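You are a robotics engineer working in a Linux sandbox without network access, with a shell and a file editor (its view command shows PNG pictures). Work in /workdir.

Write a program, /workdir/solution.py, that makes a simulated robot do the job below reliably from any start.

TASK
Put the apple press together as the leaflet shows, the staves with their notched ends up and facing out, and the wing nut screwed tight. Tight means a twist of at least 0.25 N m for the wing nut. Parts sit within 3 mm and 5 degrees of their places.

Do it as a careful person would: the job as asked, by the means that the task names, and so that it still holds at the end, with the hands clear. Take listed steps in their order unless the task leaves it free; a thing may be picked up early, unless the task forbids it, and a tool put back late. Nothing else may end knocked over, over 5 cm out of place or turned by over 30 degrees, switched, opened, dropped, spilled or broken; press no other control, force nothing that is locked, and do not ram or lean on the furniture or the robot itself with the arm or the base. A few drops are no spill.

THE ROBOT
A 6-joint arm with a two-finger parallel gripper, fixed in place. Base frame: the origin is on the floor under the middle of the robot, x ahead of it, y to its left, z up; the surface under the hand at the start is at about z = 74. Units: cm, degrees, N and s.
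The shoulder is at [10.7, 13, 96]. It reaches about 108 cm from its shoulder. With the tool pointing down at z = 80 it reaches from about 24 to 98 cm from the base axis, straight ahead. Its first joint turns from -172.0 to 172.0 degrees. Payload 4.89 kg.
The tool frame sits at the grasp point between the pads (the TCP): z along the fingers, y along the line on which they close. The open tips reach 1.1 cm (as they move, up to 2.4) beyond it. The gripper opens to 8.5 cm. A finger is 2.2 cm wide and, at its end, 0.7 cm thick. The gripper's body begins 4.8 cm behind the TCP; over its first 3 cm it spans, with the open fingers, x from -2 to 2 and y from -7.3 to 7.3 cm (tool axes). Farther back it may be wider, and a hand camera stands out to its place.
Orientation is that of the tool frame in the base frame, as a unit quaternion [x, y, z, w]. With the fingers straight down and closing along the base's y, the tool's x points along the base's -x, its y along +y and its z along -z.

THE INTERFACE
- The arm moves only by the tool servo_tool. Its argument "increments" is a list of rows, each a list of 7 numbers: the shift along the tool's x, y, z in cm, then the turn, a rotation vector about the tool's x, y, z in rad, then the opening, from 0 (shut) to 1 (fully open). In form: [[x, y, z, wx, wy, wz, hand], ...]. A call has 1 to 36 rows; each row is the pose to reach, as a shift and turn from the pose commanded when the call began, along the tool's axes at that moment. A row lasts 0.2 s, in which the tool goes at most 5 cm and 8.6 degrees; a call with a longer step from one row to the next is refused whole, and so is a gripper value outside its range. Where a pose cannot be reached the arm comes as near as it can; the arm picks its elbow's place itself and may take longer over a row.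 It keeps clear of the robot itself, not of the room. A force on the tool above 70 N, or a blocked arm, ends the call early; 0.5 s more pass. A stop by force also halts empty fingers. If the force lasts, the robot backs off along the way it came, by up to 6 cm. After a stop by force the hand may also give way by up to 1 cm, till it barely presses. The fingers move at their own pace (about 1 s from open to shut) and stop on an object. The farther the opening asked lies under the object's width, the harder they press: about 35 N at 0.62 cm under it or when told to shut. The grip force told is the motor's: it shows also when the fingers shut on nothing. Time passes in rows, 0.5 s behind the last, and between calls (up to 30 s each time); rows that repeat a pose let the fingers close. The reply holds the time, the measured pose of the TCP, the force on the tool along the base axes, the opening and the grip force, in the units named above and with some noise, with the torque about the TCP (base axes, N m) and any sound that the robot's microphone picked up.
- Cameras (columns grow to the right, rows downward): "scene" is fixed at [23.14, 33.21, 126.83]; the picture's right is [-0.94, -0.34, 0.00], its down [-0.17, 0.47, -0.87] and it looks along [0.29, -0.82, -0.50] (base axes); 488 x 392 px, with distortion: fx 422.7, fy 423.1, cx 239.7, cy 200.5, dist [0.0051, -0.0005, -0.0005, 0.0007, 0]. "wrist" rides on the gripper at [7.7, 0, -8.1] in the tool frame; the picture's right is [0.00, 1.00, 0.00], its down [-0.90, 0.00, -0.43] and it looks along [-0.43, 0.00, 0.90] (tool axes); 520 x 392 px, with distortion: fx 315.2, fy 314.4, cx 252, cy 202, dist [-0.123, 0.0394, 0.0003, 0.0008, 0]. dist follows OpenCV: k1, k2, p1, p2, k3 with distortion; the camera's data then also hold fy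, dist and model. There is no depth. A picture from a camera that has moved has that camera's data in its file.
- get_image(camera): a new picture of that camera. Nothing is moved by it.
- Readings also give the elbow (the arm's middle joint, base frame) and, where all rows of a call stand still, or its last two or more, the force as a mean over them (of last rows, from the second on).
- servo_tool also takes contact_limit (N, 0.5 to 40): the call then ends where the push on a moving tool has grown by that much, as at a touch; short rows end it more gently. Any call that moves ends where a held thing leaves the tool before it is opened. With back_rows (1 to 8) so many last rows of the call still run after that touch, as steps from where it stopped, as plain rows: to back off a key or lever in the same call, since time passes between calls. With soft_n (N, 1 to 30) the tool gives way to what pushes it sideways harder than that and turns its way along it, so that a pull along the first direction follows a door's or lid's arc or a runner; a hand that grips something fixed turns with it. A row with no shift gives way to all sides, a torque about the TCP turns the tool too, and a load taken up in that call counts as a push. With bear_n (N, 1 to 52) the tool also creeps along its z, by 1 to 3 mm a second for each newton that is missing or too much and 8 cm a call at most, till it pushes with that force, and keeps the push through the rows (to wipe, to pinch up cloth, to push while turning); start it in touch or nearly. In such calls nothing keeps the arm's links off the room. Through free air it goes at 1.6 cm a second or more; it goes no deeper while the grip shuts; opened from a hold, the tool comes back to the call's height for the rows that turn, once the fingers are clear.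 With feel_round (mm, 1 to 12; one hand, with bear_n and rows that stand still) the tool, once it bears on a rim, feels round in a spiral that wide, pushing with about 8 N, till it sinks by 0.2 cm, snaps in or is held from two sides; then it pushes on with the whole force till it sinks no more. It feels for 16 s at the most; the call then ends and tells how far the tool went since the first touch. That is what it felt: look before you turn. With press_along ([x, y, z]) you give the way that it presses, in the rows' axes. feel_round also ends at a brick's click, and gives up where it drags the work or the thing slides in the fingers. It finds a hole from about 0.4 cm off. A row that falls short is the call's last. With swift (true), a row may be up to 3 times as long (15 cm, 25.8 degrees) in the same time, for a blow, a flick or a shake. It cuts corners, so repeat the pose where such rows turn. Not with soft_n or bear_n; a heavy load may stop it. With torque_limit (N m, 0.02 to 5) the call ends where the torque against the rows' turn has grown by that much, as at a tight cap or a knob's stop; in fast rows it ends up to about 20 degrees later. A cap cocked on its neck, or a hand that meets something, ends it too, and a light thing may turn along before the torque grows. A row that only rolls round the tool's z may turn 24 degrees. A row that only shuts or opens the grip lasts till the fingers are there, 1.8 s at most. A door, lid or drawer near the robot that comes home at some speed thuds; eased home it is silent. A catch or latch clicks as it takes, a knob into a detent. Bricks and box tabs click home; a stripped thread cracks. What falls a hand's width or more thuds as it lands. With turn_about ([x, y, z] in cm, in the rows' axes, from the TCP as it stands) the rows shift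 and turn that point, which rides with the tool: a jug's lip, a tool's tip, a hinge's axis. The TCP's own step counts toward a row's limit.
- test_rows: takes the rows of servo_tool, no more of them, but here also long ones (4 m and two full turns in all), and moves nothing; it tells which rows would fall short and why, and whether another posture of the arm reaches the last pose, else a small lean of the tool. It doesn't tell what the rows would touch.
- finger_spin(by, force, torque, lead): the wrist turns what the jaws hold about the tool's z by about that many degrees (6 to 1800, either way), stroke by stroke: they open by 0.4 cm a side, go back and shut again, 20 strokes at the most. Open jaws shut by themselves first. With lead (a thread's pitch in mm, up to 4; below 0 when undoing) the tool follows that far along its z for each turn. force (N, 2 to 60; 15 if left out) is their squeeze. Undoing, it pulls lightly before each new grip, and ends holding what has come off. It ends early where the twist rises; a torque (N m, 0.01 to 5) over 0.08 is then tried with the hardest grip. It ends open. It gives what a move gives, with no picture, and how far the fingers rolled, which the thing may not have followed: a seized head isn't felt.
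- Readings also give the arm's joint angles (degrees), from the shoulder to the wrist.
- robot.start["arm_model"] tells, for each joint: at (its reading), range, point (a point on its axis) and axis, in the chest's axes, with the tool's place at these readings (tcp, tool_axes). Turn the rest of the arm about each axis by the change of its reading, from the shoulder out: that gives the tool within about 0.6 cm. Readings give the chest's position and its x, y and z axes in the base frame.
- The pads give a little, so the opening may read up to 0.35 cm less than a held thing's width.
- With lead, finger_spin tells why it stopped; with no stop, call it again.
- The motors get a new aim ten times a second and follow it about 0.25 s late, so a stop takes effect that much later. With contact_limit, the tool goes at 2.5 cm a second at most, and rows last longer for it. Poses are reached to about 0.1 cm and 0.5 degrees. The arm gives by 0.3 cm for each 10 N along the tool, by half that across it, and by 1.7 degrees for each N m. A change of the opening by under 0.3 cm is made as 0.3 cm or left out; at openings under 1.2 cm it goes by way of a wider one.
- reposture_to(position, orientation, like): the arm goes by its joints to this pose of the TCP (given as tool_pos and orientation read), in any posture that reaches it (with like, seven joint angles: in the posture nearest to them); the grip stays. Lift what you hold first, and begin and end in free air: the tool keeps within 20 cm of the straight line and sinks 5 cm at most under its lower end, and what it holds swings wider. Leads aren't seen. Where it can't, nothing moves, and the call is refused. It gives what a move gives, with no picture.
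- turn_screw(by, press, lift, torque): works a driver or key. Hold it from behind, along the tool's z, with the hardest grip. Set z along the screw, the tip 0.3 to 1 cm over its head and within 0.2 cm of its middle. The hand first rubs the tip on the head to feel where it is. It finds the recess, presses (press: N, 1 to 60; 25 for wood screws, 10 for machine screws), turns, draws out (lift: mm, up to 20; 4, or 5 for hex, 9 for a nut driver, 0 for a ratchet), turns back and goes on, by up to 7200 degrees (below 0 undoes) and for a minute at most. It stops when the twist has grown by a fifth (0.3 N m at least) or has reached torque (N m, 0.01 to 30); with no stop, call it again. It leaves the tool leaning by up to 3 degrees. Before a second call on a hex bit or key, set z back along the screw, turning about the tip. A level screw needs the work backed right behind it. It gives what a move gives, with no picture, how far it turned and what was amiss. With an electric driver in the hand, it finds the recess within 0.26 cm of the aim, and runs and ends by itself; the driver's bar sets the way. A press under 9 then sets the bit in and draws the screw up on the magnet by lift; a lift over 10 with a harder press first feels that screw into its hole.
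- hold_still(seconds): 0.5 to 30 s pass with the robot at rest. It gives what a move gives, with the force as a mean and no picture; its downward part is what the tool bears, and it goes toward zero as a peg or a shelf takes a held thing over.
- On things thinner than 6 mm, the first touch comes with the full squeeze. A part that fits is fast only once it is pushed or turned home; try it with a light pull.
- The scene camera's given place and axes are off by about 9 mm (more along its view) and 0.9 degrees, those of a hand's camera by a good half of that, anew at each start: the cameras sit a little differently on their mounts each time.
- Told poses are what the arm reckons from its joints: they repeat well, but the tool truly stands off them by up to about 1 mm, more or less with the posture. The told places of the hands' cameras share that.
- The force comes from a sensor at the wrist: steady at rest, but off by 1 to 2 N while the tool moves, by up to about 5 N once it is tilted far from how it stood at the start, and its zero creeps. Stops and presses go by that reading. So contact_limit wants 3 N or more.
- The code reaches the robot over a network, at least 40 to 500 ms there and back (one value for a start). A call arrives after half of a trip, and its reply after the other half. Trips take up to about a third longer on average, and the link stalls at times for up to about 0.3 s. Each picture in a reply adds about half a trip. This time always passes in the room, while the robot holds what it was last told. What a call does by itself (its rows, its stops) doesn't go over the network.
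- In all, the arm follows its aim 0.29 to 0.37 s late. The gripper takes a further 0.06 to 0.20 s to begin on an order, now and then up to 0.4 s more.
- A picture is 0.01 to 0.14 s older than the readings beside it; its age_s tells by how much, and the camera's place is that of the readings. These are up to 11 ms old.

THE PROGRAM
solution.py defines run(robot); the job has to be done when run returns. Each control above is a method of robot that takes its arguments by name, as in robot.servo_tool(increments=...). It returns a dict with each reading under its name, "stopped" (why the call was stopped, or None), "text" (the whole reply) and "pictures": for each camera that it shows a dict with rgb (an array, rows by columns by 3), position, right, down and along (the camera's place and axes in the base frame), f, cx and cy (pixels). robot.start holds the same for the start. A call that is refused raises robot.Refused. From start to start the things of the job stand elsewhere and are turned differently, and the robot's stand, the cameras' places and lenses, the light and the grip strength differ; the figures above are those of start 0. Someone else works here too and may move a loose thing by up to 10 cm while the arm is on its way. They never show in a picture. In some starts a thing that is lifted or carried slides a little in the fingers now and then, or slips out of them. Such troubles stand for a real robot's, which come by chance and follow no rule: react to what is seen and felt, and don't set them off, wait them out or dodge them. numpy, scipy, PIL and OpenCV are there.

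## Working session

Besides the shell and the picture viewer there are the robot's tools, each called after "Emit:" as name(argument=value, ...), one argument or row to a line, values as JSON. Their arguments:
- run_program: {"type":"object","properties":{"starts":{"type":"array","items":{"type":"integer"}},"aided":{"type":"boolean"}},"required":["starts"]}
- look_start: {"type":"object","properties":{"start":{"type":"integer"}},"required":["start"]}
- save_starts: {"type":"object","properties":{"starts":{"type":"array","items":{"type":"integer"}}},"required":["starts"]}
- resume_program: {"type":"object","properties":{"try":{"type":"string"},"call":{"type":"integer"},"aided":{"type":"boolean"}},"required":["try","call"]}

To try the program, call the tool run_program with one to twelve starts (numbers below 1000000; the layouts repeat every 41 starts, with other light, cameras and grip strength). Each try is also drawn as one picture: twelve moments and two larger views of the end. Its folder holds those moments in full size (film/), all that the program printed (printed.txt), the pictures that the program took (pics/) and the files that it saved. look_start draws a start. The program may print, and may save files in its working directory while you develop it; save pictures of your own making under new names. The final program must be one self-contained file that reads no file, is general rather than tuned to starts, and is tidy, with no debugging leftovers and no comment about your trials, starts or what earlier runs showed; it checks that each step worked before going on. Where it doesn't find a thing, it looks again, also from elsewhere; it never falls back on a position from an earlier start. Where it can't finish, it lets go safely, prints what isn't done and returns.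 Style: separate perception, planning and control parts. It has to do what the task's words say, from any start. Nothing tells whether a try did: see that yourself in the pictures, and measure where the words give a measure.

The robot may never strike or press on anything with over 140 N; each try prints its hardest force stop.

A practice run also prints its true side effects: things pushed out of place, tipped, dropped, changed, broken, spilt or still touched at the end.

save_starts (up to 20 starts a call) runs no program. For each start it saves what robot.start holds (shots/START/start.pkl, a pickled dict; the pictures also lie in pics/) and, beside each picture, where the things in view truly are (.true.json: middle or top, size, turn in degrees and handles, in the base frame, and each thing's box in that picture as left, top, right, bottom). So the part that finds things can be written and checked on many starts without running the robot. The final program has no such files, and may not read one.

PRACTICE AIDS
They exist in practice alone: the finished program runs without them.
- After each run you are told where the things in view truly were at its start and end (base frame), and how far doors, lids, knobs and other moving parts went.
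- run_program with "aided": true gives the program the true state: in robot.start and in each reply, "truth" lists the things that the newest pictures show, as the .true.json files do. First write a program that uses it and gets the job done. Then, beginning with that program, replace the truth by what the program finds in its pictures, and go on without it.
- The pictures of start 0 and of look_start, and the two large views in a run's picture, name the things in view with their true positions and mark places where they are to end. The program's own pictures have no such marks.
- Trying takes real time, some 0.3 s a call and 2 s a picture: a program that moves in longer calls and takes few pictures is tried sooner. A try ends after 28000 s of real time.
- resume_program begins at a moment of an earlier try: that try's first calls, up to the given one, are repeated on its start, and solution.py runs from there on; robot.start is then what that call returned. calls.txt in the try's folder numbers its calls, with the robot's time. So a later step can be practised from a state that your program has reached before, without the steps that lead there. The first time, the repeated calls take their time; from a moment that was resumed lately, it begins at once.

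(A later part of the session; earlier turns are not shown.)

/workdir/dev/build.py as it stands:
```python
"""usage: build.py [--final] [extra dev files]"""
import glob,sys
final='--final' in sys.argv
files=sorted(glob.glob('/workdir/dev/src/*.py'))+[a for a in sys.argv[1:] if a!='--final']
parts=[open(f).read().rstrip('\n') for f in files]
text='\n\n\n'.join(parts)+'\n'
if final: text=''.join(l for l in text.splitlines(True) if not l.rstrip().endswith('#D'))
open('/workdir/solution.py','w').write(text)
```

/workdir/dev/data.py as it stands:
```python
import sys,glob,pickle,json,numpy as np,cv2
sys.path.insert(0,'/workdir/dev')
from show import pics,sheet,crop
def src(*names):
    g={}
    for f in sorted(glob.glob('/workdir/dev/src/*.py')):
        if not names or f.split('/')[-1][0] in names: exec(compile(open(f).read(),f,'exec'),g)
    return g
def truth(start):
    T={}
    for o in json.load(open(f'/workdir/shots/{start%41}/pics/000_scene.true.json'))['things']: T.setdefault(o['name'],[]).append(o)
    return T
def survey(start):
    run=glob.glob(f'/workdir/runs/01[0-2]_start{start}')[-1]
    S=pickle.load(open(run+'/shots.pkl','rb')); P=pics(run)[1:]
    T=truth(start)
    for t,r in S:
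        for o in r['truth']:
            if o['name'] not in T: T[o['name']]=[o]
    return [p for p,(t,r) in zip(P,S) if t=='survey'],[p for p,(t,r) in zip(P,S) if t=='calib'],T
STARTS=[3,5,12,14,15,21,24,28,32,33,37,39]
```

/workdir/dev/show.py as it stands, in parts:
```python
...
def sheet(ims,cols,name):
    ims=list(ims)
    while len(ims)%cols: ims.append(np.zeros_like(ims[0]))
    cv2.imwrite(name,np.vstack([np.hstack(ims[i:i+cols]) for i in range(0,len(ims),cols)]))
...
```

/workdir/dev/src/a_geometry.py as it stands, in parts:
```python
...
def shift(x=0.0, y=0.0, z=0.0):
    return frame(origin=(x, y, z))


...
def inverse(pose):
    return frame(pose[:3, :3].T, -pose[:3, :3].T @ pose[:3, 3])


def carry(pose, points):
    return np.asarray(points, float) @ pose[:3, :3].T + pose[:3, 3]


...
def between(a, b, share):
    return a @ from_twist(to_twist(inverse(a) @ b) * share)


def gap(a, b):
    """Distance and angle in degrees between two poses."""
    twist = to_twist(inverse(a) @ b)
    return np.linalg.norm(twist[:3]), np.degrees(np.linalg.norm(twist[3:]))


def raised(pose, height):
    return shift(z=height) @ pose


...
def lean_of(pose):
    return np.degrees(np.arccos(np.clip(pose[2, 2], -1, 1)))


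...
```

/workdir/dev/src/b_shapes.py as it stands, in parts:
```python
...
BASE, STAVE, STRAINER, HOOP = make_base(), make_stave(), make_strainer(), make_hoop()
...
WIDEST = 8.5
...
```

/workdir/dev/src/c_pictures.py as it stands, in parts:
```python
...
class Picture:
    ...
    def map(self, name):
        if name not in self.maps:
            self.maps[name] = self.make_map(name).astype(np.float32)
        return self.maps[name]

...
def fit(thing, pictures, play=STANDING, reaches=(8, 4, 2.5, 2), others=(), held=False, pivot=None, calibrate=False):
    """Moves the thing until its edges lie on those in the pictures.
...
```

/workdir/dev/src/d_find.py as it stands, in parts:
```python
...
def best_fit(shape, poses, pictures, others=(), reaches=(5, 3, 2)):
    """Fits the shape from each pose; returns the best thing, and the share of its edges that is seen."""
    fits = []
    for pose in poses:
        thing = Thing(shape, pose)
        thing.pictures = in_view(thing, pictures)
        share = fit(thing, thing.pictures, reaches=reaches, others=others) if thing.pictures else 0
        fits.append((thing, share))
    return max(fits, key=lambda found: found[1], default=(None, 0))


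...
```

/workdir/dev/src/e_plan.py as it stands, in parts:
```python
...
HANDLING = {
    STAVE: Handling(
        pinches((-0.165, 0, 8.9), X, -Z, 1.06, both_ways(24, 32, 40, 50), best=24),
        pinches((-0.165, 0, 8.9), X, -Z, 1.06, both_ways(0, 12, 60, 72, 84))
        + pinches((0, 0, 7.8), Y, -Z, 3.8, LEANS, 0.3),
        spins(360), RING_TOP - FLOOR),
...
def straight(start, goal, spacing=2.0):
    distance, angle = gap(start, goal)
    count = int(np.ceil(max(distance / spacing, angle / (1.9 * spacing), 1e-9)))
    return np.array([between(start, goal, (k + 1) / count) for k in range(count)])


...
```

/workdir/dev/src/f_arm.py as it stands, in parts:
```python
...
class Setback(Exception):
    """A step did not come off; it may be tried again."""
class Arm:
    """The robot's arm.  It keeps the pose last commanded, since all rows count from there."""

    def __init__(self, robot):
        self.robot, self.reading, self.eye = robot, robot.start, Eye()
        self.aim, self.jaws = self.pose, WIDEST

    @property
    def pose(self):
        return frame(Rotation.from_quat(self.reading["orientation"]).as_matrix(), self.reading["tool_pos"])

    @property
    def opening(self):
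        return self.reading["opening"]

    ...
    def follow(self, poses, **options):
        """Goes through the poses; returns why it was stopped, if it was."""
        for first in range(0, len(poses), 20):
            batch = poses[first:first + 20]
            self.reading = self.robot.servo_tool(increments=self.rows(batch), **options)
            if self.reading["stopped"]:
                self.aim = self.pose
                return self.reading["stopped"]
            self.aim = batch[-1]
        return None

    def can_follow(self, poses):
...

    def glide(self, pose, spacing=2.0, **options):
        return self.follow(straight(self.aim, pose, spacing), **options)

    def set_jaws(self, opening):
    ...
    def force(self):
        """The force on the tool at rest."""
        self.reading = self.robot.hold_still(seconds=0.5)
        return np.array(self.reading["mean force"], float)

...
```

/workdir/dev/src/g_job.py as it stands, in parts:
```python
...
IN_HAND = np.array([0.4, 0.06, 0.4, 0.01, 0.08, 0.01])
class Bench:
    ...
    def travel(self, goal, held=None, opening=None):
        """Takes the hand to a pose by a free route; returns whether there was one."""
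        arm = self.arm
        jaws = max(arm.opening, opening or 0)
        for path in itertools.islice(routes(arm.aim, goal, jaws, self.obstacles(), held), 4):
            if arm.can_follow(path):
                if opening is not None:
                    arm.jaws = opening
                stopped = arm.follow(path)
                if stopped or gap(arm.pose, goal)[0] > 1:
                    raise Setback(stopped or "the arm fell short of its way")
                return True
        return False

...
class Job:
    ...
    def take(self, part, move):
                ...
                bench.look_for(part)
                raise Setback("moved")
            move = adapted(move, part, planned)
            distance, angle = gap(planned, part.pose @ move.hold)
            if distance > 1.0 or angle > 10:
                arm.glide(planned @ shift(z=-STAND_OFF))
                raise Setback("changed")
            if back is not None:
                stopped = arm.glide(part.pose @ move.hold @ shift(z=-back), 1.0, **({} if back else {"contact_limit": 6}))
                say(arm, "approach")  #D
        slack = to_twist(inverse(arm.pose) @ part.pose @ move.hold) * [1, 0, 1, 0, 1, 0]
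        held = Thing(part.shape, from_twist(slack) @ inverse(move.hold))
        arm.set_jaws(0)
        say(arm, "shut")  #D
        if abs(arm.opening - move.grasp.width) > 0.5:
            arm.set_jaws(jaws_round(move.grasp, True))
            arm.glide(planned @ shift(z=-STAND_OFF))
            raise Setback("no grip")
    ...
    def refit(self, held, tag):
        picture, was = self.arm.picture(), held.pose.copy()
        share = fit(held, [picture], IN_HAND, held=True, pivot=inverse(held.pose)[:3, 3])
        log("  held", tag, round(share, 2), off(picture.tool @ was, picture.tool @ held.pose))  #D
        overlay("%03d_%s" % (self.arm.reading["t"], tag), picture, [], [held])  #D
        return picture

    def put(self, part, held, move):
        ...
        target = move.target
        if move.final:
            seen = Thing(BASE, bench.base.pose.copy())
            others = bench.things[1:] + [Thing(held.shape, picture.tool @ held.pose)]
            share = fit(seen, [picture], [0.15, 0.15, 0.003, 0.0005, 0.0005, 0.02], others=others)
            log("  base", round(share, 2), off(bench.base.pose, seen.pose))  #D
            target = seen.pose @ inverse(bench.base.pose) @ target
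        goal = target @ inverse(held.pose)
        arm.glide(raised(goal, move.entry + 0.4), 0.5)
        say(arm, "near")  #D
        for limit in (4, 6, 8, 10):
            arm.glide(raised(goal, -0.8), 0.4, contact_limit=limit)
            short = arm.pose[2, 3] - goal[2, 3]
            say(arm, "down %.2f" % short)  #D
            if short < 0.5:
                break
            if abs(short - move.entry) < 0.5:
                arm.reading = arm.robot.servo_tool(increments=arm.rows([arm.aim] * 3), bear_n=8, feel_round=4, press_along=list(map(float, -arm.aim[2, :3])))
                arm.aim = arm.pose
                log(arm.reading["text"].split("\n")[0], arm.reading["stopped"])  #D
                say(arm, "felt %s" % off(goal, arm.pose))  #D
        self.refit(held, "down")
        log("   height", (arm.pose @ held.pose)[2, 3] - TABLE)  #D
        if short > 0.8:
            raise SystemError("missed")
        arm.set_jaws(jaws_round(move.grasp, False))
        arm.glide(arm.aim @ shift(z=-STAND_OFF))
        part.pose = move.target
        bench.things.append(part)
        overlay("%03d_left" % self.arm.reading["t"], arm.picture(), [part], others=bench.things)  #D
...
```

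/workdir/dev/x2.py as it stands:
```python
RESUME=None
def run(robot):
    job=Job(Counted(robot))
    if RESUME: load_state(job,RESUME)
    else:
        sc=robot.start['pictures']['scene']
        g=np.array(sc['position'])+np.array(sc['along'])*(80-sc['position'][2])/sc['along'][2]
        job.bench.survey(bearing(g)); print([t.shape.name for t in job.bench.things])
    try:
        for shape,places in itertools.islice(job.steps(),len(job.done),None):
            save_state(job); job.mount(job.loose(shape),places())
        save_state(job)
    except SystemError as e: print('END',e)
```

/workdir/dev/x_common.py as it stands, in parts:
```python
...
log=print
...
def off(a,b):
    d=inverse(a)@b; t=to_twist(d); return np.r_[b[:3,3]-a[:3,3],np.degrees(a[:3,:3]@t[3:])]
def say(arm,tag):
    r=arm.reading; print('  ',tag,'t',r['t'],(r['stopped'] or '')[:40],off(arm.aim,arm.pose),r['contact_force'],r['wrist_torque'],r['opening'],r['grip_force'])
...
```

Emit:
resume_program(
  try="014_start0",
  call=37,
)

```text
start 0: the program ran to its end; ended at 163 s after 63 calls; force stops 0; side effects: none; picture: runs/015_start0/film.png
truly, at the start (base frame, cm): press base middle [42.8, -50.6, 84.0], turned -87.0 degrees; oak stave middle [63.9, -5.3, 79.5], turned 178.0 degrees; oak stave middle [30.9, -35.3, 79.5], turned 139.0 degrees; oak stave middle [71.0, -21.6, 79.5], turned -147.0 degrees; oak stave middle [53.4, -63.9, 79.5], turned 16.0 degrees; oak stave middle [42.0, -34.1, 79.5], turned -80.0 degrees; oak stave middle [65.1, -33.9, 79.5], turned 36.0 degrees; oak stave middle [35.2, -11.9, 79.5], turned 49.0 degrees; oak stave middle [45.7, -18.5, 79.5], turned 165.0 degrees; steel strainer middle [63.6, -44.2, 75.2], turned 86.0 degrees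; iron hoop middle [36.7, -83.2, 74.9], turned -157.0 degrees; beech follower middle [65.9, -75.0, 78.6], turned -47.0 degrees; pressing block middle [35.8, -22.8, 75.2], turned -95.0 degrees; brass collar middle [45.4, -25.5, 74.6], turned -110.0 degrees; wing nut middle [48.1, -6.2, 75.2], turned -160.0 degrees; stave holder middle [56.0, -23.0, 75.3], turned -90.0 degrees
truly, at the end (base frame, cm): press base middle [42.8, -50.6, 84.0], turned -87.0 degrees; oak stave middle [63.9, -5.3, 79.5], turned 178.0 degrees; oak stave middle [30.9, -35.3, 79.5], turned 139.0 degrees; oak stave middle [71.0, -21.6, 79.5], turned -147.0 degrees; oak stave middle [53.4, -63.9, 79.5], turned 16.0 degrees; oak stave middle [42.0, -34.1, 79.5], turned -80.0 degrees; oak stave middle [65.1, -33.9, 79.5], turned 36.0 degrees; oak stave middle [35.2, -11.9, 79.5], turned 49.0 degrees; oak stave middle [45.7, -18.5, 79.5], turned 165.0 degrees; steel strainer middle [63.6, -44.2, 75.2], turned 86.0 degrees; iron hoop middle [36.7, -83.2, 74.9], turned -157.0 degrees; beech follower middle [65.9, -75.0, 78.6], turned -47.0 degrees; pressing block middle [35.8, -22.8, 75.2], turned -95.0 degrees; brass collar middle [45.4, -25.5, 74.6], turned -110.0 degrees; wing nut middle [48.1, -6.2, 75.2], turned -160.0 degrees; stave holder middle [56.0, -23.0, 75.3], turned -90.0 degrees
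A [ 0.1   0.05  0.03  0.05 -0.    0.05]
   [ 0.08  0.01  0.04  0.01 -0.11  0.  ]
   [-0.02 -0.04  0.02  0.16 -0.11  0.  ]
   [-0.02 -0.03  0.02  0.16 -0.11  0.  ]
   [-0.01 -0.01 -0.11 -0.08  0.48 -0.04]
   [-0.01  0.01  0.04 -0.35 -0.27  0.06]
  d [-0.    0.03  0.09 -0.35 -0.27  0.06]
  d [-0.    0.    0.04 -0.35 -0.27  0.06]
  d [-0.    0.03  0.03 -0.35 -0.12  0.  ]
A [ 0.08  0.    0.01  0.03 -0.01 -0.14]
   [ 0.08  0.01 -0.    0.03 -0.05  0.02]
   [-0.03 -0.03  0.01  0.03 -0.05  0.02]
   [-0.02 -0.03  0.01  0.03 -0.05  0.02]
   [-0.02 -0.03  0.01  0.03 -0.05  0.02]
   [ 0.03  0.08 -0.05  0.03 -0.05  0.02]
  d [ 0.02  0.06 -0.05  0.03 -0.05  0.02]
  d [ 0.02  0.11 -0.    0.03 -0.05  0.02]
  d [ 0.02  0.1  -0.05  0.03 -0.05  0.02]
A [ 0.05 -0.02  0.02  0.09 -0.13  0.06]
   [ 0.04  0.02  0.04  0.07 -0.09  0.01]
   [ 0.03 -0.01 -0.06  0.07 -0.09  0.01]
   [-0.04 -0.04  0.01 -0.12  0.34  0.03]
   [ 0.01  0.07 -0.01  0.07 -0.09  0.01]
   [ 0.05 -0.02 -0.01  0.07 -0.09  0.01]
  d [ 0.05 -0.04 -0.01  0.07 -0.09  0.01]
  d [ 0.06 -0.02 -0.03  0.07 -0.09  0.01]
  d [ 0.06 -0.04 -0.01  0.05 -0.14  0.15]
A [ 0.08 -0.01 -0.03  0.25 -0.08 -0.19]
   [ 0.07 -0.03  0.01  0.12 -0.13 -0.27]
   [0.05 0.07 0.01 0.02 0.39 0.34]
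   [-0.02 -0.03 -0.01 -0.18 -0.27 -0.21]
   [-0.02 -0.04 -0.    0.1  -0.12  0.2 ]
   [ 0.04 -0.01  0.02  0.02  0.22 -0.05]
  d [-0.    0.04  0.01  0.02  0.22 -0.05]
  d [ 0.03  0.03  0.06  0.02  0.22 -0.05]
  d [ 0.02  0.05 -0.01  0.02  0.22 -0.05]
A [ 0.08 -0.    0.07  0.18 -0.16 -0.16]
   [ 0.04  0.01  0.07  0.32 -0.21 -0.1 ]
   [ 0.06 -0.   -0.04 -0.39  0.07 -0.18]
   [-0.08  0.07 -0.03  0.04  0.24  0.43]
   [-0.05 -0.03  0.04  0.32 -0.21 -0.1 ]
   [ 0.04  0.01 -0.04 -0.36  0.05 -0.08]
  d [ 0.06 -0.   -0.02 -0.36  0.05 -0.08]
  d [ 0.04  0.01  0.03 -0.36  0.05 -0.08]
  d [ 0.04  0.01 -0.03 -0.36  0.05 -0.08]
A [ 0.08  0.06  0.03 -0.04 -0.23  0.06]
   [ 0.06  0.06  0.04 -0.04 -0.23  0.06]
   [-0.01 -0.07  0.01 -0.04 -0.23  0.06]
   [-0.05  0.   -0.07  0.23  0.53  0.14]
   [ 0.05  0.06  0.03 -0.16 -0.12 -0.39]
   [ 0.   -0.07  0.03 -0.12 -0.08  0.13]
  d [-0.02 -0.08  0.08 -0.12 -0.08  0.13]
  d [-0.04 -0.07  0.   -0.02 -0.12  0.15]
  d [-0.03 -0.07  0.04 -0.12 -0.08  0.13]
```

```bash
cd /workdir; cat runs/015_start0/printed.txt
```

```text
A [ 0.1   0.05  0.03  0.05 -0.    0.05]
   [ 0.08  0.01  0.04  0.01 -0.11  0.  ]
   [-0.02 -0.04  0.02  0.16 -0.11  0.  ]
   [-0.02 -0.03  0.02  0.16 -0.11  0.  ]
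   [-0.01 -0.01 -0.11 -0.08  0.48 -0.04]
   [-0.01  0.01  0.04 -0.35 -0.27  0.06]
  d [-0.    0.03  0.09 -0.35 -0.27  0.06]
  d [-0.    0.    0.04 -0.35 -0.27  0.06]
  d [-0.    0.03  0.03 -0.35 -0.12  0.  ]
A [ 0.08  0.    0.01  0.03 -0.01 -0.14]
   [ 0.08  0.01 -0.    0.03 -0.05  0.02]
   [-0.03 -0.03  0.01  0.03 -0.05  0.02]
   [-0.02 -0.03  0.01  0.03 -0.05  0.02]
   [-0.02 -0.03  0.01  0.03 -0.05  0.02]
   [ 0.03  0.08 -0.05  0.03 -0.05  0.02]
  d [ 0.02  0.06 -0.05  0.03 -0.05  0.02]
  d [ 0.02  0.11 -0.    0.03 -0.05  0.02]
  d [ 0.02  0.1  -0.05  0.03 -0.05  0.02]
A [ 0.05 -0.02  0.02  0.09 -0.13  0.06]
   [ 0.04  0.02  0.04  0.07 -0.09  0.01]
   [ 0.03 -0.01 -0.06  0.07 -0.09  0.01]
   [-0.04 -0.04  0.01 -0.12  0.34  0.03]
   [ 0.01  0.07 -0.01  0.07 -0.09  0.01]
   [ 0.05 -0.02 -0.01  0.07 -0.09  0.01]
  d [ 0.05 -0.04 -0.01  0.07 -0.09  0.01]
  d [ 0.06 -0.02 -0.03  0.07 -0.09  0.01]
  d [ 0.06 -0.04 -0.01  0.05 -0.14  0.15]
A [ 0.08 -0.01 -0.03  0.25 -0.08 -0.19]
   [ 0.07 -0.03  0.01  0.12 -0.13 -0.27]
   [0.05 0.07 0.01 0.02 0.39 0.34]
   [-0.02 -0.03 -0.01 -0.18 -0.27 -0.21]
   [-0.02 -0.04 -0.    0.1  -0.12  0.2 ]
   [ 0.04 -0.01  0.02  0.02  0.22 -0.05]
  d [-0.    0.04  0.01  0.02  0.22 -0.05]
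  d [ 0.03  0.03  0.06  0.02  0.22 -0.05]
  d [ 0.02  0.05 -0.01  0.02  0.22 -0.05]
A [ 0.08 -0.    0.07  0.18 -0.16 -0.16]
   [ 0.04  0.01  0.07  0.32 -0.21 -0.1 ]
   [ 0.06 -0.   -0.04 -0.39  0.07 -0.18]
   [-0.08  0.07 -0.03  0.04  0.24  0.43]
   [-0.05 -0.03  0.04  0.32 -0.21 -0.1 ]
   [ 0.04  0.01 -0.04 -0.36  0.05 -0.08]
  d [ 0.06 -0.   -0.02 -0.36  0.05 -0.08]
  d [ 0.04  0.01  0.03 -0.36  0.05 -0.08]
  d [ 0.04  0.01 -0.03 -0.36  0.05 -0.08]
A [ 0.08  0.06  0.03 -0.04 -0.23  0.06]
   [ 0.06  0.06  0.04 -0.04 -0.23  0.06]
   [-0.01 -0.07  0.01 -0.04 -0.23  0.06]
   [-0.05  0.   -0.07  0.23  0.53  0.14]
   [ 0.05  0.06  0.03 -0.16 -0.12 -0.39]
   [ 0.   -0.07  0.03 -0.12 -0.08  0.13]
  d [-0.02 -0.08  0.08 -0.12 -0.08  0.13]
  d [-0.04 -0.07  0.   -0.02 -0.12  0.15]
  d [-0.03 -0.07  0.04 -0.12 -0.08  0.13]
```

```bash
cd /workdir/dev; python3 - <<'E'
p='src/f_arm.py'; s=open(p).read()
s=s.replace('''    """The robot's arm.  It keeps the pose last commanded, since all rows count from there."""
''','''    """The robot's arm.

    All rows count from the pose last commanded, which is not told; aim is the estimate of it.
    After a touch it is known only roughly, and each move through free air then improves it.
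    """
''')
s=s.replace("self.aim, self.jaws = self.pose, WIDEST","self.aim, self.jaws, self.samples = self.pose, WIDEST, 1")
s=s.replace('''            if self.reading["stopped"]:
                self.aim = self.pose
                return self.reading["stopped"]
            self.aim = batch[-1]
        return None
''','''            if self.reading["stopped"] or "bear_n" in options or "soft_n" in options:
                self.aim, self.samples = self.pose, 0
                return self.reading["stopped"]
            self.aim = batch[-1]
        return None

    def fly(self, poses):
        """Goes through the poses in free air."""
        stopped = self.follow(poses)
        if stopped or gap(self.pose, poses[-1])[0] > 1.5:
            raise Setback(stopped or "the arm fell short of its way")
        self.samples = min(self.samples + 1, 6)
        self.aim = between(self.aim, self.pose, 1 / self.samples)
''')
s=s.replace('''    def glide(self, pose, spacing=2.0, **options):
        return self.follow(straight(self.aim, pose, spacing), **options)
''','''    def glide(self, pose, spacing=2.0):
        self.fly(straight(self.aim, pose, spacing))

    def feel_toward(self, pose, spacing, limit, **options):
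        """Moves toward a pose until the push has grown by the limit; returns whether it was stopped."""
        return bool(self.follow(straight(self.aim, pose, spacing), contact_limit=limit, **options))

    def line_up(self, pose, point):
        """Goes to a pose, with a point that rides on the tool exactly over its place."""
        self.glide(pose, 0.5)
        for _ in range(3):
            error = carry(self.pose, point) - carry(pose, point)
            if np.hypot(*error[:2]) < 0.04:
                break
            self.aim = shift(*error) @ pose
            self.follow([pose])

    def bear_down(self, force, **options):
        """Pushes straight down with a force."""
        return self.follow([self.aim] * 3, bear_n=force, press_along=[*map(float, -self.aim[2, :3])], **options)
''')
open(p,'w').write(s)
p='src/g_job.py'; s=open(p).read()
s=s.replace('''                stopped = arm.follow(path)
                if stopped or gap(arm.pose, goal)[0] > 1:
                    raise Setback(stopped or "the arm fell short of its way")
''','''                arm.fly(path)
''')
s=s.replace('''                stopped = arm.glide(part.pose @ move.hold @ shift(z=-back), 1.0, **({} if back else {"contact_limit": 6}))
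''','''                if back:
                    arm.glide(part.pose @ move.hold @ shift(z=-back), 1.0)
                else:
                    arm.feel_toward(part.pose @ move.hold, 0.5, 5)
''')
a=s.index("        arm.glide(raised(goal, move.entry + 0.4), 0.5)"); b=s.index('''        self.refit(held, "down")''')
s=s[:a]+'''        arm.line_up(raised(goal, move.entry + 0.4), held.pose[:3, 3])
        log("   near", off(target, arm.pose @ held.pose))  #D
        for _ in range(6):
            short = arm.pose[2, 3] - goal[2, 3]
            if short > move.entry - 0.3:
                stopped = arm.feel_toward(raised(arm.aim, move.entry - 0.8 - short), 0.2, 4)
            elif short > 1.2:
                stopped = arm.feel_toward(raised(arm.aim, 0.6 - short), 0.5, 7)
            else:
                stopped = arm.feel_toward(raised(arm.aim, -0.8 - short), 0.2, 6)
            short = arm.pose[2, 3] - goal[2, 3]
            say(arm, "down %s" % off(target, arm.pose @ held.pose))  #D
            if stopped and short < 0.45 or short < -0.5:
                break
            if stopped and abs(short - move.entry) < 0.5:
                arm.bear_down(8, feel_round=4)
                log(arm.reading["text"][:400])  #D
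                say(arm, "felt %s" % off(target, arm.pose @ held.pose))  #D
'''+s[b:]
s=s.replace('''        share = fit(held, [picture], IN_HAND, held=True, pivot=inverse(held.pose)[:3, 3])
''','''        fits = []
        for slid in (0, -0.4, 0.4):
            held.pose = was @ shift(z=slid)
            share = fit(held, [picture], IN_HAND, held=True, pivot=inverse(was)[:3, 3])
            fits.append((share - 0.05 * abs(slid), held.pose))
        share, held.pose = max(fits, key=lambda found: found[0])
''')
open(p,'w').write(s)
E
sed -i 's#^RESUME=.*#RESUME=None#' x2.py; python3 build.py x_common.py x2.py
```

```text
(no output)
```

Emit:
run_program(
  starts=[0],
  aided=true,
)

```text
start 0: the program ran to its end; ended at 306 s after 143 calls; force stops 0; side effects: gk press stave3 is still touched; picture: runs/016_start0/film.png
truly, at the start (base frame, cm): press base middle [42.8, -50.6, 84.0], turned -87.0 degrees; oak stave middle [63.9, -5.3, 79.5], turned 178.0 degrees; oak stave middle [30.9, -35.3, 79.5], turned 139.0 degrees; oak stave middle [71.0, -21.6, 79.5], turned -147.0 degrees; oak stave middle [53.4, -63.9, 79.5], turned 16.0 degrees; oak stave middle [42.0, -34.1, 79.5], turned -80.0 degrees; oak stave middle [65.1, -33.9, 79.5], turned 36.0 degrees; oak stave middle [35.2, -11.9, 79.5], turned 49.0 degrees; oak stave middle [45.7, -18.5, 79.5], turned 165.0 degrees; steel strainer middle [63.6, -44.2, 75.2], turned 86.0 degrees; iron hoop middle [36.7, -83.2, 74.9], turned -157.0 degrees; beech follower middle [65.9, -75.0, 78.6], turned -47.0 degrees; pressing block middle [35.8, -22.8, 75.2], turned -95.0 degrees; brass collar middle [45.4, -25.5, 74.6], turned -110.0 degrees; wing nut middle [48.1, -6.2, 75.2],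 turned -160.0 degrees; stave holder middle [56.0, -23.0, 75.3], turned -90.0 degrees
truly, at the end (base frame, cm): press base middle [42.8, -50.5, 84.0], turned -87.0 degrees; oak stave middle [63.9, -5.3, 79.5], turned 178.0 degrees; oak stave middle [30.9, -35.3, 79.5], turned 139.0 degrees; oak stave middle [71.0, -21.6, 79.5], turned -147.0 degrees; oak stave middle [49.9, -50.0, 84.2], turned 94.0 degrees; oak stave middle [42.0, -34.1, 79.5], turned -80.0 degrees; oak stave middle [39.4, -46.4, 82.5], turned -133.0 degrees; oak stave middle [35.2, -11.9, 79.5], turned 49.0 degrees; oak stave middle [39.8, -55.0, 82.5], turned -43.0 degrees; steel strainer middle [43.8, -50.5, 78.2], turned 32.0 degrees; iron hoop middle [36.7, -83.2, 74.9], turned -157.0 degrees; beech follower middle [65.9, -75.0, 78.6], turned -47.0 degrees; pressing block middle [35.8, -22.8, 75.2], turned -95.0 degrees; brass collar middle [45.4, -25.5, 74.6], turned -110.0 degrees; wing nut middle [48.1, -6.2, 75.2], turned -160.0 degrees; stave holder middle [56.0, -23.0, 75.3], turned -90.0 degrees
]
   height 3.085491991139534
STATE 117 t 245.7
stave [ 53.31 -63.83  79.5 ] cost 0.5 True lean 140.0
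  confirm stave 0.84 [-0.07 -0.01 -0.    0.   -0.    0.51]
   approach t 260.2  [-0.01 -0.02  0.01 -0.19 -0.06  0.04] [-1.2, -0.4, 2.8] [-0.07, 0.15, 0.0] 3.47 0.1
  confirm stave 0.57 [-0.02 -0.04 -0.    0.    0.   -0.15]
   approach t 263.4  [ 0.04 -0.05 -0.01 -0.29 -0.1   0.23] [-1.5, -0.7, 2.6] [-0.02, 0.09, 0.02] 3.47 0.1
  confirm stave 0.73 [ 0.06 -0.03 -0.    0.    0.   -0.16]
   shut t 266.1  [ 0.03 -0.06  0.02  0.11  0.   -0.24] [-1.4, -0.9, 2.9] [-0.01, 0.14, 0.03] 1.01 34.6
   lifted t 267.6  [-0.   -0.06 -0.01  0.09  0.   -0.18] [-1.3, -0.7, 1.9] [0.0, 0.1, 0.0] 1.01 34.9
  held lift 0.6 [-0.07 -0.04 -0.39 -0.31  1.01 -0.07]
  held above 0.63 [ 0.03 -0.19 -0.12 -1.24 -0.08 -0.1 ]
  base 0.83 [ 0.03 -0.09  0.    0.    0.   -0.46]
   near [-0.1   0.06  2.59 -0.1  -0.17  0.03]
   down [ 0.03 -0.01  1.8  -0.1  -0.32 -0.03] t 280.7 stopped in row 6: the force on the tool  [0. 0. 0. 0. 0. 0.] [-2.6, -1.9, 1.7] [0.06, -0.4, -0.31] 1.01 34.4
t: 298.2
tool_pos: [49.73, -51.31, 89.97]
orientation: [0.639, 0.679, 0.25, -0.261]
contact_force: [-1.2, -1.3, 10.4]
mean force: [-1.68, -2.65, 8.05]
wrist_torque: [0.3, -0.39, -0.22]
opening: 1.01
grip_force: 34.3
joint angles: [-66.2, 52.6, 0.0, 48.4, 60.5, 76.0, 15.3]
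elbow: [20.29, -30.61, 121.8]
joints allow a turn about the tool's z of: [160.0, -190.0]
the tool went since the first touch: [
   felt [ 0.05  0.01  1.66  0.09 -0.4   1.07] t 298.2  [0. 0. 0. 0. 0. 0.] [-1.2, -1.3, 10.4] [0.3, -0.39, -0.22] 1.01 34.3
   down [-0.01 -0.    1.63  0.19 -0.32  1.54] t 299.7 stopped in row 3: the force on the tool  [0. 0. 0. 0. 0. 0.] [-1.5, -2.5, 1.2] [0.11, -0.42, -0.27] 1.01 35.2
   down [-0.02  0.03  1.65  0.01 -0.26  1.82] t 301.1 stopped in row 3: the force on the tool  [0. 0. 0. 0. 0. 0.] [-2.9, -2.2, 0.9] [0.09, -0.33, -0.28] 1.01 34.9
   down [-0.    0.06  1.65  0.16 -0.25  1.82] t 302.4 stopped in row 3: the force on the tool  [0. 0. 0. 0. 0. 0.] [-2.6, -1.8, 1.4] [0.14, -0.39, -0.32] 1.01 34.4
   down [ 0.    0.04  1.65  0.01 -0.26  1.82] t 303.8 stopped in row 3: the force on the tool  [0. 0. 0. 0. 0. 0.] [-2.2, -2.3, 1.1] [0.16, -0.33, -0.3] 1.01 34.9
   down [ 0.    0.04  1.65  0.01 -0.26  1.82] t 305.2 stopped in row 3: the force on the tool  [0. 0. 0. 0. 0. 0.] [-2.3, -1.9, 1.2] [0.09, -0.37, -0.3] 1.01 34.3
  held down 0.53 [-0.01  0.2   0.06  1.43  0.1  -0.07]
   height 4.104231168030623
END missed
```

```bash
cd /workdir; grep -v "approach\|confirm\|shut\|lifted" runs/016_start0/printed.txt | cut -c1-200 | head -90
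```

```text
base 0.9313772673802883
['base', 'leaflet', 'stave holder', 'follower', 'block', 'hoop', 'strainer', 'collar', 'wing nut', 'stave', 'stave', 'stave', 'stave', 'stave', 'stave', 'stave', 'stave']
STATE 37 t 54.8
strainer [ 63.45 -44.16  75.15] cost 2.0 True lean 142.0
  held lift 1.0 [-0.    0.01  0.07 -0.16  0.25 -0.13]
  held above 0.99 [-0.01 -0.01  0.    0.01  0.01  0.04]
  base 0.85 [-0.01  0.   -0.   -0.    0.   -0.28]
   near [-0.01 -0.01 17.25  0.23  0.17 -0.04]
   down [ 0.04 -0.05 16.08  0.05  0.01 -0.12] t 109.5  [ 0.04 -0.05  0.03  0.01 -0.02 -0.12] [1.5, -2.0, 1.9] [0.01, -0.01, 0.04] 2.35 34.9
   down [ 0.04 -0.06  0.58  0.23  0.17 -0.04] t 117.7  [ 0.05 -0.07  0.    0.19  0.14 -0.03] [-1.2, -1.0, 0.8] [-0.04, 0.04, 0.0] 2.35 34.5
   down [ 0.05 -0.07  0.03  0.15  0.04 -0.09] t 119.7 stopped in row 6: the force on the tool  [0. 0. 0. 0. 0. 0.] [-1.3, -0.6, 2.9] [-0.08, 0.04, 0.01] 2.35 34.5
  held down 0.48 [-0.01 -0.01  0.   -0.15  0.14  0.02]
   height 3.083348797353139
STATE 59 t 124.0
stave [ 45.56 -18.46  79.5 ] cost 0.5 True lean 140.0
  held lift 0.56 [ 0.36 -0.06 -0.39 -0.45 -1.98 -0.15]
  held above 0.44 [ 0.03 -0.03  0.01 -0.2  -0.21 -0.09]
  base 0.94 [-0.02  0.04  0.   -0.   -0.   -0.04]
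   near [ 0.   -0.03  2.59 -0.09 -0.38 -0.11]
   down [-0.1   0.05  1.69  0.11 -0.18 -0.06] t 165.3 stopped in row 6: the force on the tool  [0. 0. 0. 0. 0. 0.] [-0.4, 1.1, 1.7] [0.11, 0.26, -0.08] 1.01 35.1
   down [-0.08  0.03  1.67  0.11 -0.18 -0.06] t 166.7 stopped in row 3: the force on the tool  [0. 0. 0. 0. 0. 0.] [-1.0, 1.1, 1.5] [0.21, 0.25, -0.02] 1.01 35.0
   down [-0.06  0.01  0.58 -0.09  0.01 -0.05] t 168.3  [ 0.06  0.02 -0.02 -0.2   0.19  0.01] [-0.3, 0.9, 1.8] [-0.01, 0.18, -0.1] 1.01 34.7
   down [-0.03  0.01  0.23 -0.03 -0.13  0.  ] t 170.3 stopped in row 5: the force on the tool  [0. 0. 0. 0. 0. 0.] [-0.1, 1.1, 2.7] [-0.02, 0.2, -0.1] 1.01 34.3
  held down 0.43 [-0.04  0.04  0.03  0.2   0.22 -0.06]
   height 2.653956995020039
STATE 86 t 174.5
stave [ 64.98 -33.86  79.5 ] cost 0.5 True lean 140.0
  held lift 0.84 [-0.11 -0.07  0.01  0.06  0.14  0.1 ]
  held above 0.87 [-0.02 -0.03  0.01 -0.09  0.06  0.04]
  base 0.68 [ 0.02  0.01  0.   -0.    0.   -0.2 ]
   near [0.06 0.01 2.62 0.09 0.29 0.23]
   down [ 0.12  0.02  2.14 -0.    0.13  0.28] t 215.1 stopped in row 5: the force on the tool  [0. 0. 0. 0. 0. 0.] [-1.8, -1.2, 1.6] [-0.07, -0.11, -0.09] 1.01 34.8
t: 234.1
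tool_pos: [39.16, -46.92, 88.42]
orientation: [-0.371, 0.864, 0.136, 0.312]
contact_force: [-3.4, -1.3, 13.4]
mean force: [-2.12, -1.24, 9.23]
wrist_torque: [0.15, -0.05, -0.02]
opening: 1.01
grip_force: 34.6
joint angles: [-81.2, 27.6, 0.0, 96.6, 97.1, 59.7, -135.2]
elbow: [9.7, -19.4, 133.71]
joints allow a turn about the tool's z of: [310.0, -40.0]
the tool went since the first touch: 
   felt [ 0.26  0.16  0.52 -0.05  0.12 -0.67] t 234.1  [0. 0. 0. 0. 0. 0.] [-3.4, -1.3, 13.4] [0.15, -0.05, -0.02] 1.01 34.6
   down [ 0.29  0.14  0.54  0.19 -0.16 -0.64] t 235.6 stopped in row 3: the force on the tool  [0. 0. 0. 0. 0. 0.] [-2.5, -1.5, 3.0] [-0.07, -0.1, -0.1] 1.01 34.8
   down [ 0.26  0.14  0.54 -0.09  0.22 -0.65] t 237.1 stopped in row 3: the force on the tool  [0. 0. 0. 0. 0. 0.] [-1.6, -2.6, 2.5] [-0.08, -0.14, -0.03] 1.01 34.8
   down [ 0.26  0.15  0.53  0.05  0.17 -0.63] t 238.5 stopped in row 3: the force on the tool  [0. 0. 0. 0. 0. 0.] [-2.0, -1.7, 2.6] [-0.02, -0.19, -0.08] 1.01 34.9
   down [ 0.25  0.15  0.53 -0.05  0.12 -0.67] t 240.0 stopped in row 3: the force on the tool  [0. 0. 0. 0. 0. 0.] [-1.1, -1.8, 2.5] [-0.12, -0.14, -0.07] 1.01 34.9
   down [ 0.27  0.15  0.53  0.09  0.07 -0.65] t 241.5 stopped in row 3: the force on the tool  [0. 0. 0. 0. 0. 0.] [-1.9, -1.5, 2.7] [-0.02, -0.19, -0.08] 1.01 35.0
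  held down 0.7 [-0.28 -0.3   0.15 -1.24  1.15  0.01]
   height 3.085491991139534
STATE 117 t 245.7
stave [ 53.31 -63.83  79.5 ] cost 0.5 True lean 140.0
  held lift 0.6 [-0.07 -0.04 -0.39 -0.31  1.01 -0.07]
  held above 0.63 [ 0.03 -0.19 -0.12 -1.24 -0.08 -0.1 ]
  base 0.83 [ 0.03 -0.09  0.    0.    0.   -0.46]
   near [-0.1   0.06  2.59 -0.1  -0.17  0.03]
   down [ 0.03 -0.01  1.8  -0.1  -0.32 -0.03] t 280.7 stopped in row 6: the force on the tool  [0. 0. 0. 0. 0. 0.] [-2.6, -1.9, 1.7] [0.06, -0.4, -0.31] 1.01 34.4
t: 298.2
tool_pos: [49.73, -51.31, 89.97]
orientation: [0.639, 0.679, 0.25, -0.261]
contact_force: [-1.2, -1.3, 10.4]
mean force: [-1.68, -2.65, 8.05]
wrist_torque: [0.3, -0.39, -0.22]
opening: 1.01
grip_force: 34.3
joint angles: [-66.2, 52.6, 0.0, 48.4, 60.5, 76.0, 15.3]
elbow: [20.29, -30.61, 121.8]
joints allow a turn about the tool's z of: [160.0, -190.0]
the tool went since the first touch: [
   felt [ 0.05  0.01  1.66  0.09 -0.4   1.07] t 298.2  [0. 0. 0. 0. 0. 0.] [-1.2, -1.3, 10.4] [0.3, -0.39, -0.22] 1.01 34.3
   down [-0.01 -0.    1.63  0.19 -0.32  1.54] t 299.7 stopped in row 3: the force on the tool  [0. 0. 0. 0. 0. 0.] [-1.5, -2.5, 1.2] [0.11, -0.42, -0.27] 1.01 35.2
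   down [-0.02  0.03  1.65  0.01 -0.26  1.82] t 301.1 stopped in row 3: the force on the tool  [0. 0. 0. 0. 0. 0.] [-2.9, -2.2, 0.9] [0.09, -0.33, -0.28] 1.01 34.9
   down [-0.    0.06  1.65  0.16 -0.25  1.82] t 302.4 stopped in row 3: the force on the tool  [0. 0. 0. 0. 0. 0.] [-2.6, -1.8, 1.4] [0.14, -0.39, -0.32] 1.01 34.4
   down [ 0.    0.04  1.65  0.01 -0.26  1.82] t 303.8 stopped in row 3: the force on the tool  [0. 0. 0. 0. 0. 0.] [-2.2, -2.3, 1.1] [0.16, -0.33, -0.3] 1.01 34.9
   down [ 0.    0.04  1.65  0.01 -0.26  1.82] t 305.2 stopped in row 3: the force on the tool  [0. 0. 0. 0. 0. 0.] [-2.3, -1.9, 1.2] [0.09, -0.37, -0.3] 1.01 34.3
  held down 0.53 [-0.01  0.2   0.06  1.43  0.1  -0.07]
   height 4.104231168030623
END missed
```

```bash
cd /workdir; python3 - <<'E'
import sys,glob; sys.path.insert(0,'dev')
from show import *
F=[f for f in sorted(glob.glob('runs/016_start0/*.jpg')) if 'lift' in f or 'above' in f][2:]
print(F)
sheet([cv2.resize(cv2.imread(f)[60:700,420:590],None,fx=1.4,fy=1.4) for f in F],6,'v/a.png')
E
```

```text
['runs/016_start0/144_lift.jpg', 'runs/016_start0/158_above.jpg', 'runs/016_start0/195_lift.jpg', 'runs/016_start0/207_above.jpg', 'runs/016_start0/267_lift.jpg', 'runs/016_start0/273_above.jpg']
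```

View /workdir/v/a.png

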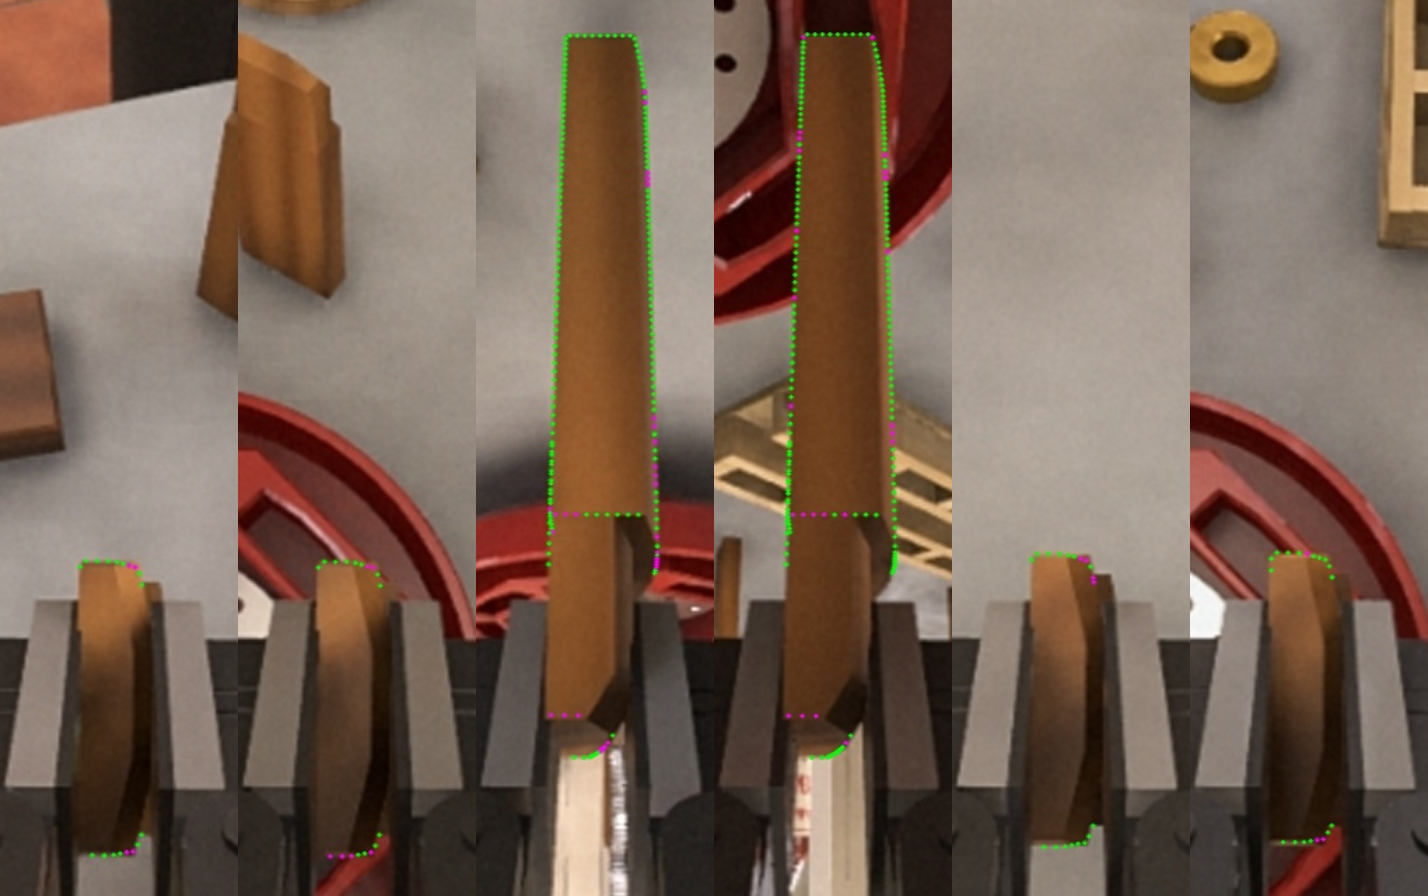

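```bash
cd /workdir/dev; cat t7.py | head -30; python3 - <<'E'
from data import *
globals().update(src('a','b','e'))
for g in HANDLING[STAVE].grasps[:16]: print(lean_of(g.pose).round(), 'camera low' if g.pose[2,0]<0 else 'high', g.pose[:3,3].round(2))
E
```

```text
from t_dims import *
import time
def true_things(T):
    R=[]
    def tp(o,dy=0): return flat(*o['centre'][:2],o['yaw']+dy)
    for o in T.get('oak stave',[]): R.append(Thing(STAVE,tp(o,-90)))
    for n,s in (('steel strainer',STRAINER),('iron hoop',HOOP),('beech follower',FOLLOWER),('pressing block',BLOCK),('brass collar',COLLAR),('stave holder',HOLDER)):
        if n in T: R.append(Thing(s,tp(T[n][0])))
    if 'wing nut' in T: o=T['wing nut'][0]; R.append(Thing(NUT,flat(*o['centre'][:2],o['yaw'],75.2)@turn('x',90)@shift(z=-1.7)))
    return [Thing(BASE,true_base(T))]+R
if __name__=='__main__':
    q=np.array([[-20.07,3.42,98.14,101.58,90,-20.07],[30,40,60,120,70,50]]); P,_=arm_at(q); print(P[0],joints_for(P))
    t=time.time(); c=hand_cloud(3.5); print(c.points.shape,time.time()-t)
    things=true_things(truth(0)); base=things[0]
    for th in things[1:]:
        if th.shape not in HANDLING: continue
        t=time.time(); h=HANDLING[th.shape]
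        c=grasp_costs(th.shape,th.pose,[o for o in things if o is not th],True,3,np.ones(len(h.grasps),bool))
        print(th.shape.name,th.pose[:2,3],c.shape,np.isfinite(c).sum(),c[h.final].min(1).round(1),round(time.time()-t,2))
130.0 high [-0.16 -0.93 11.29]
130.0 camera low [-0.16 -0.93 11.29]
140.0 high [-0.16 -0.78 11.45]
140.0 camera low [-0.16 -0.78 11.45]
148.0 high [-0.16 -0.64 11.53]
148.0 camera low [-0.16 -0.64 11.53]
156.0 high [-0.16 -0.49 11.55]
156.0 camera low [-0.16 -0.49 11.55]
156.0 camera low [-0.16  0.49 11.55]
156.0 high [-0.16  0.49 11.55]
148.0 camera low [-0.16  0.64 11.53]
148.0 high [-0.16  0.64 11.53]
140.0 camera low [-0.16  0.78 11.45]
140.0 high [-0.16  0.78 11.45]
130.0 camera low [-0.16  0.93 11.29]
130.0 high [-0.16  0.93 11.29]
```

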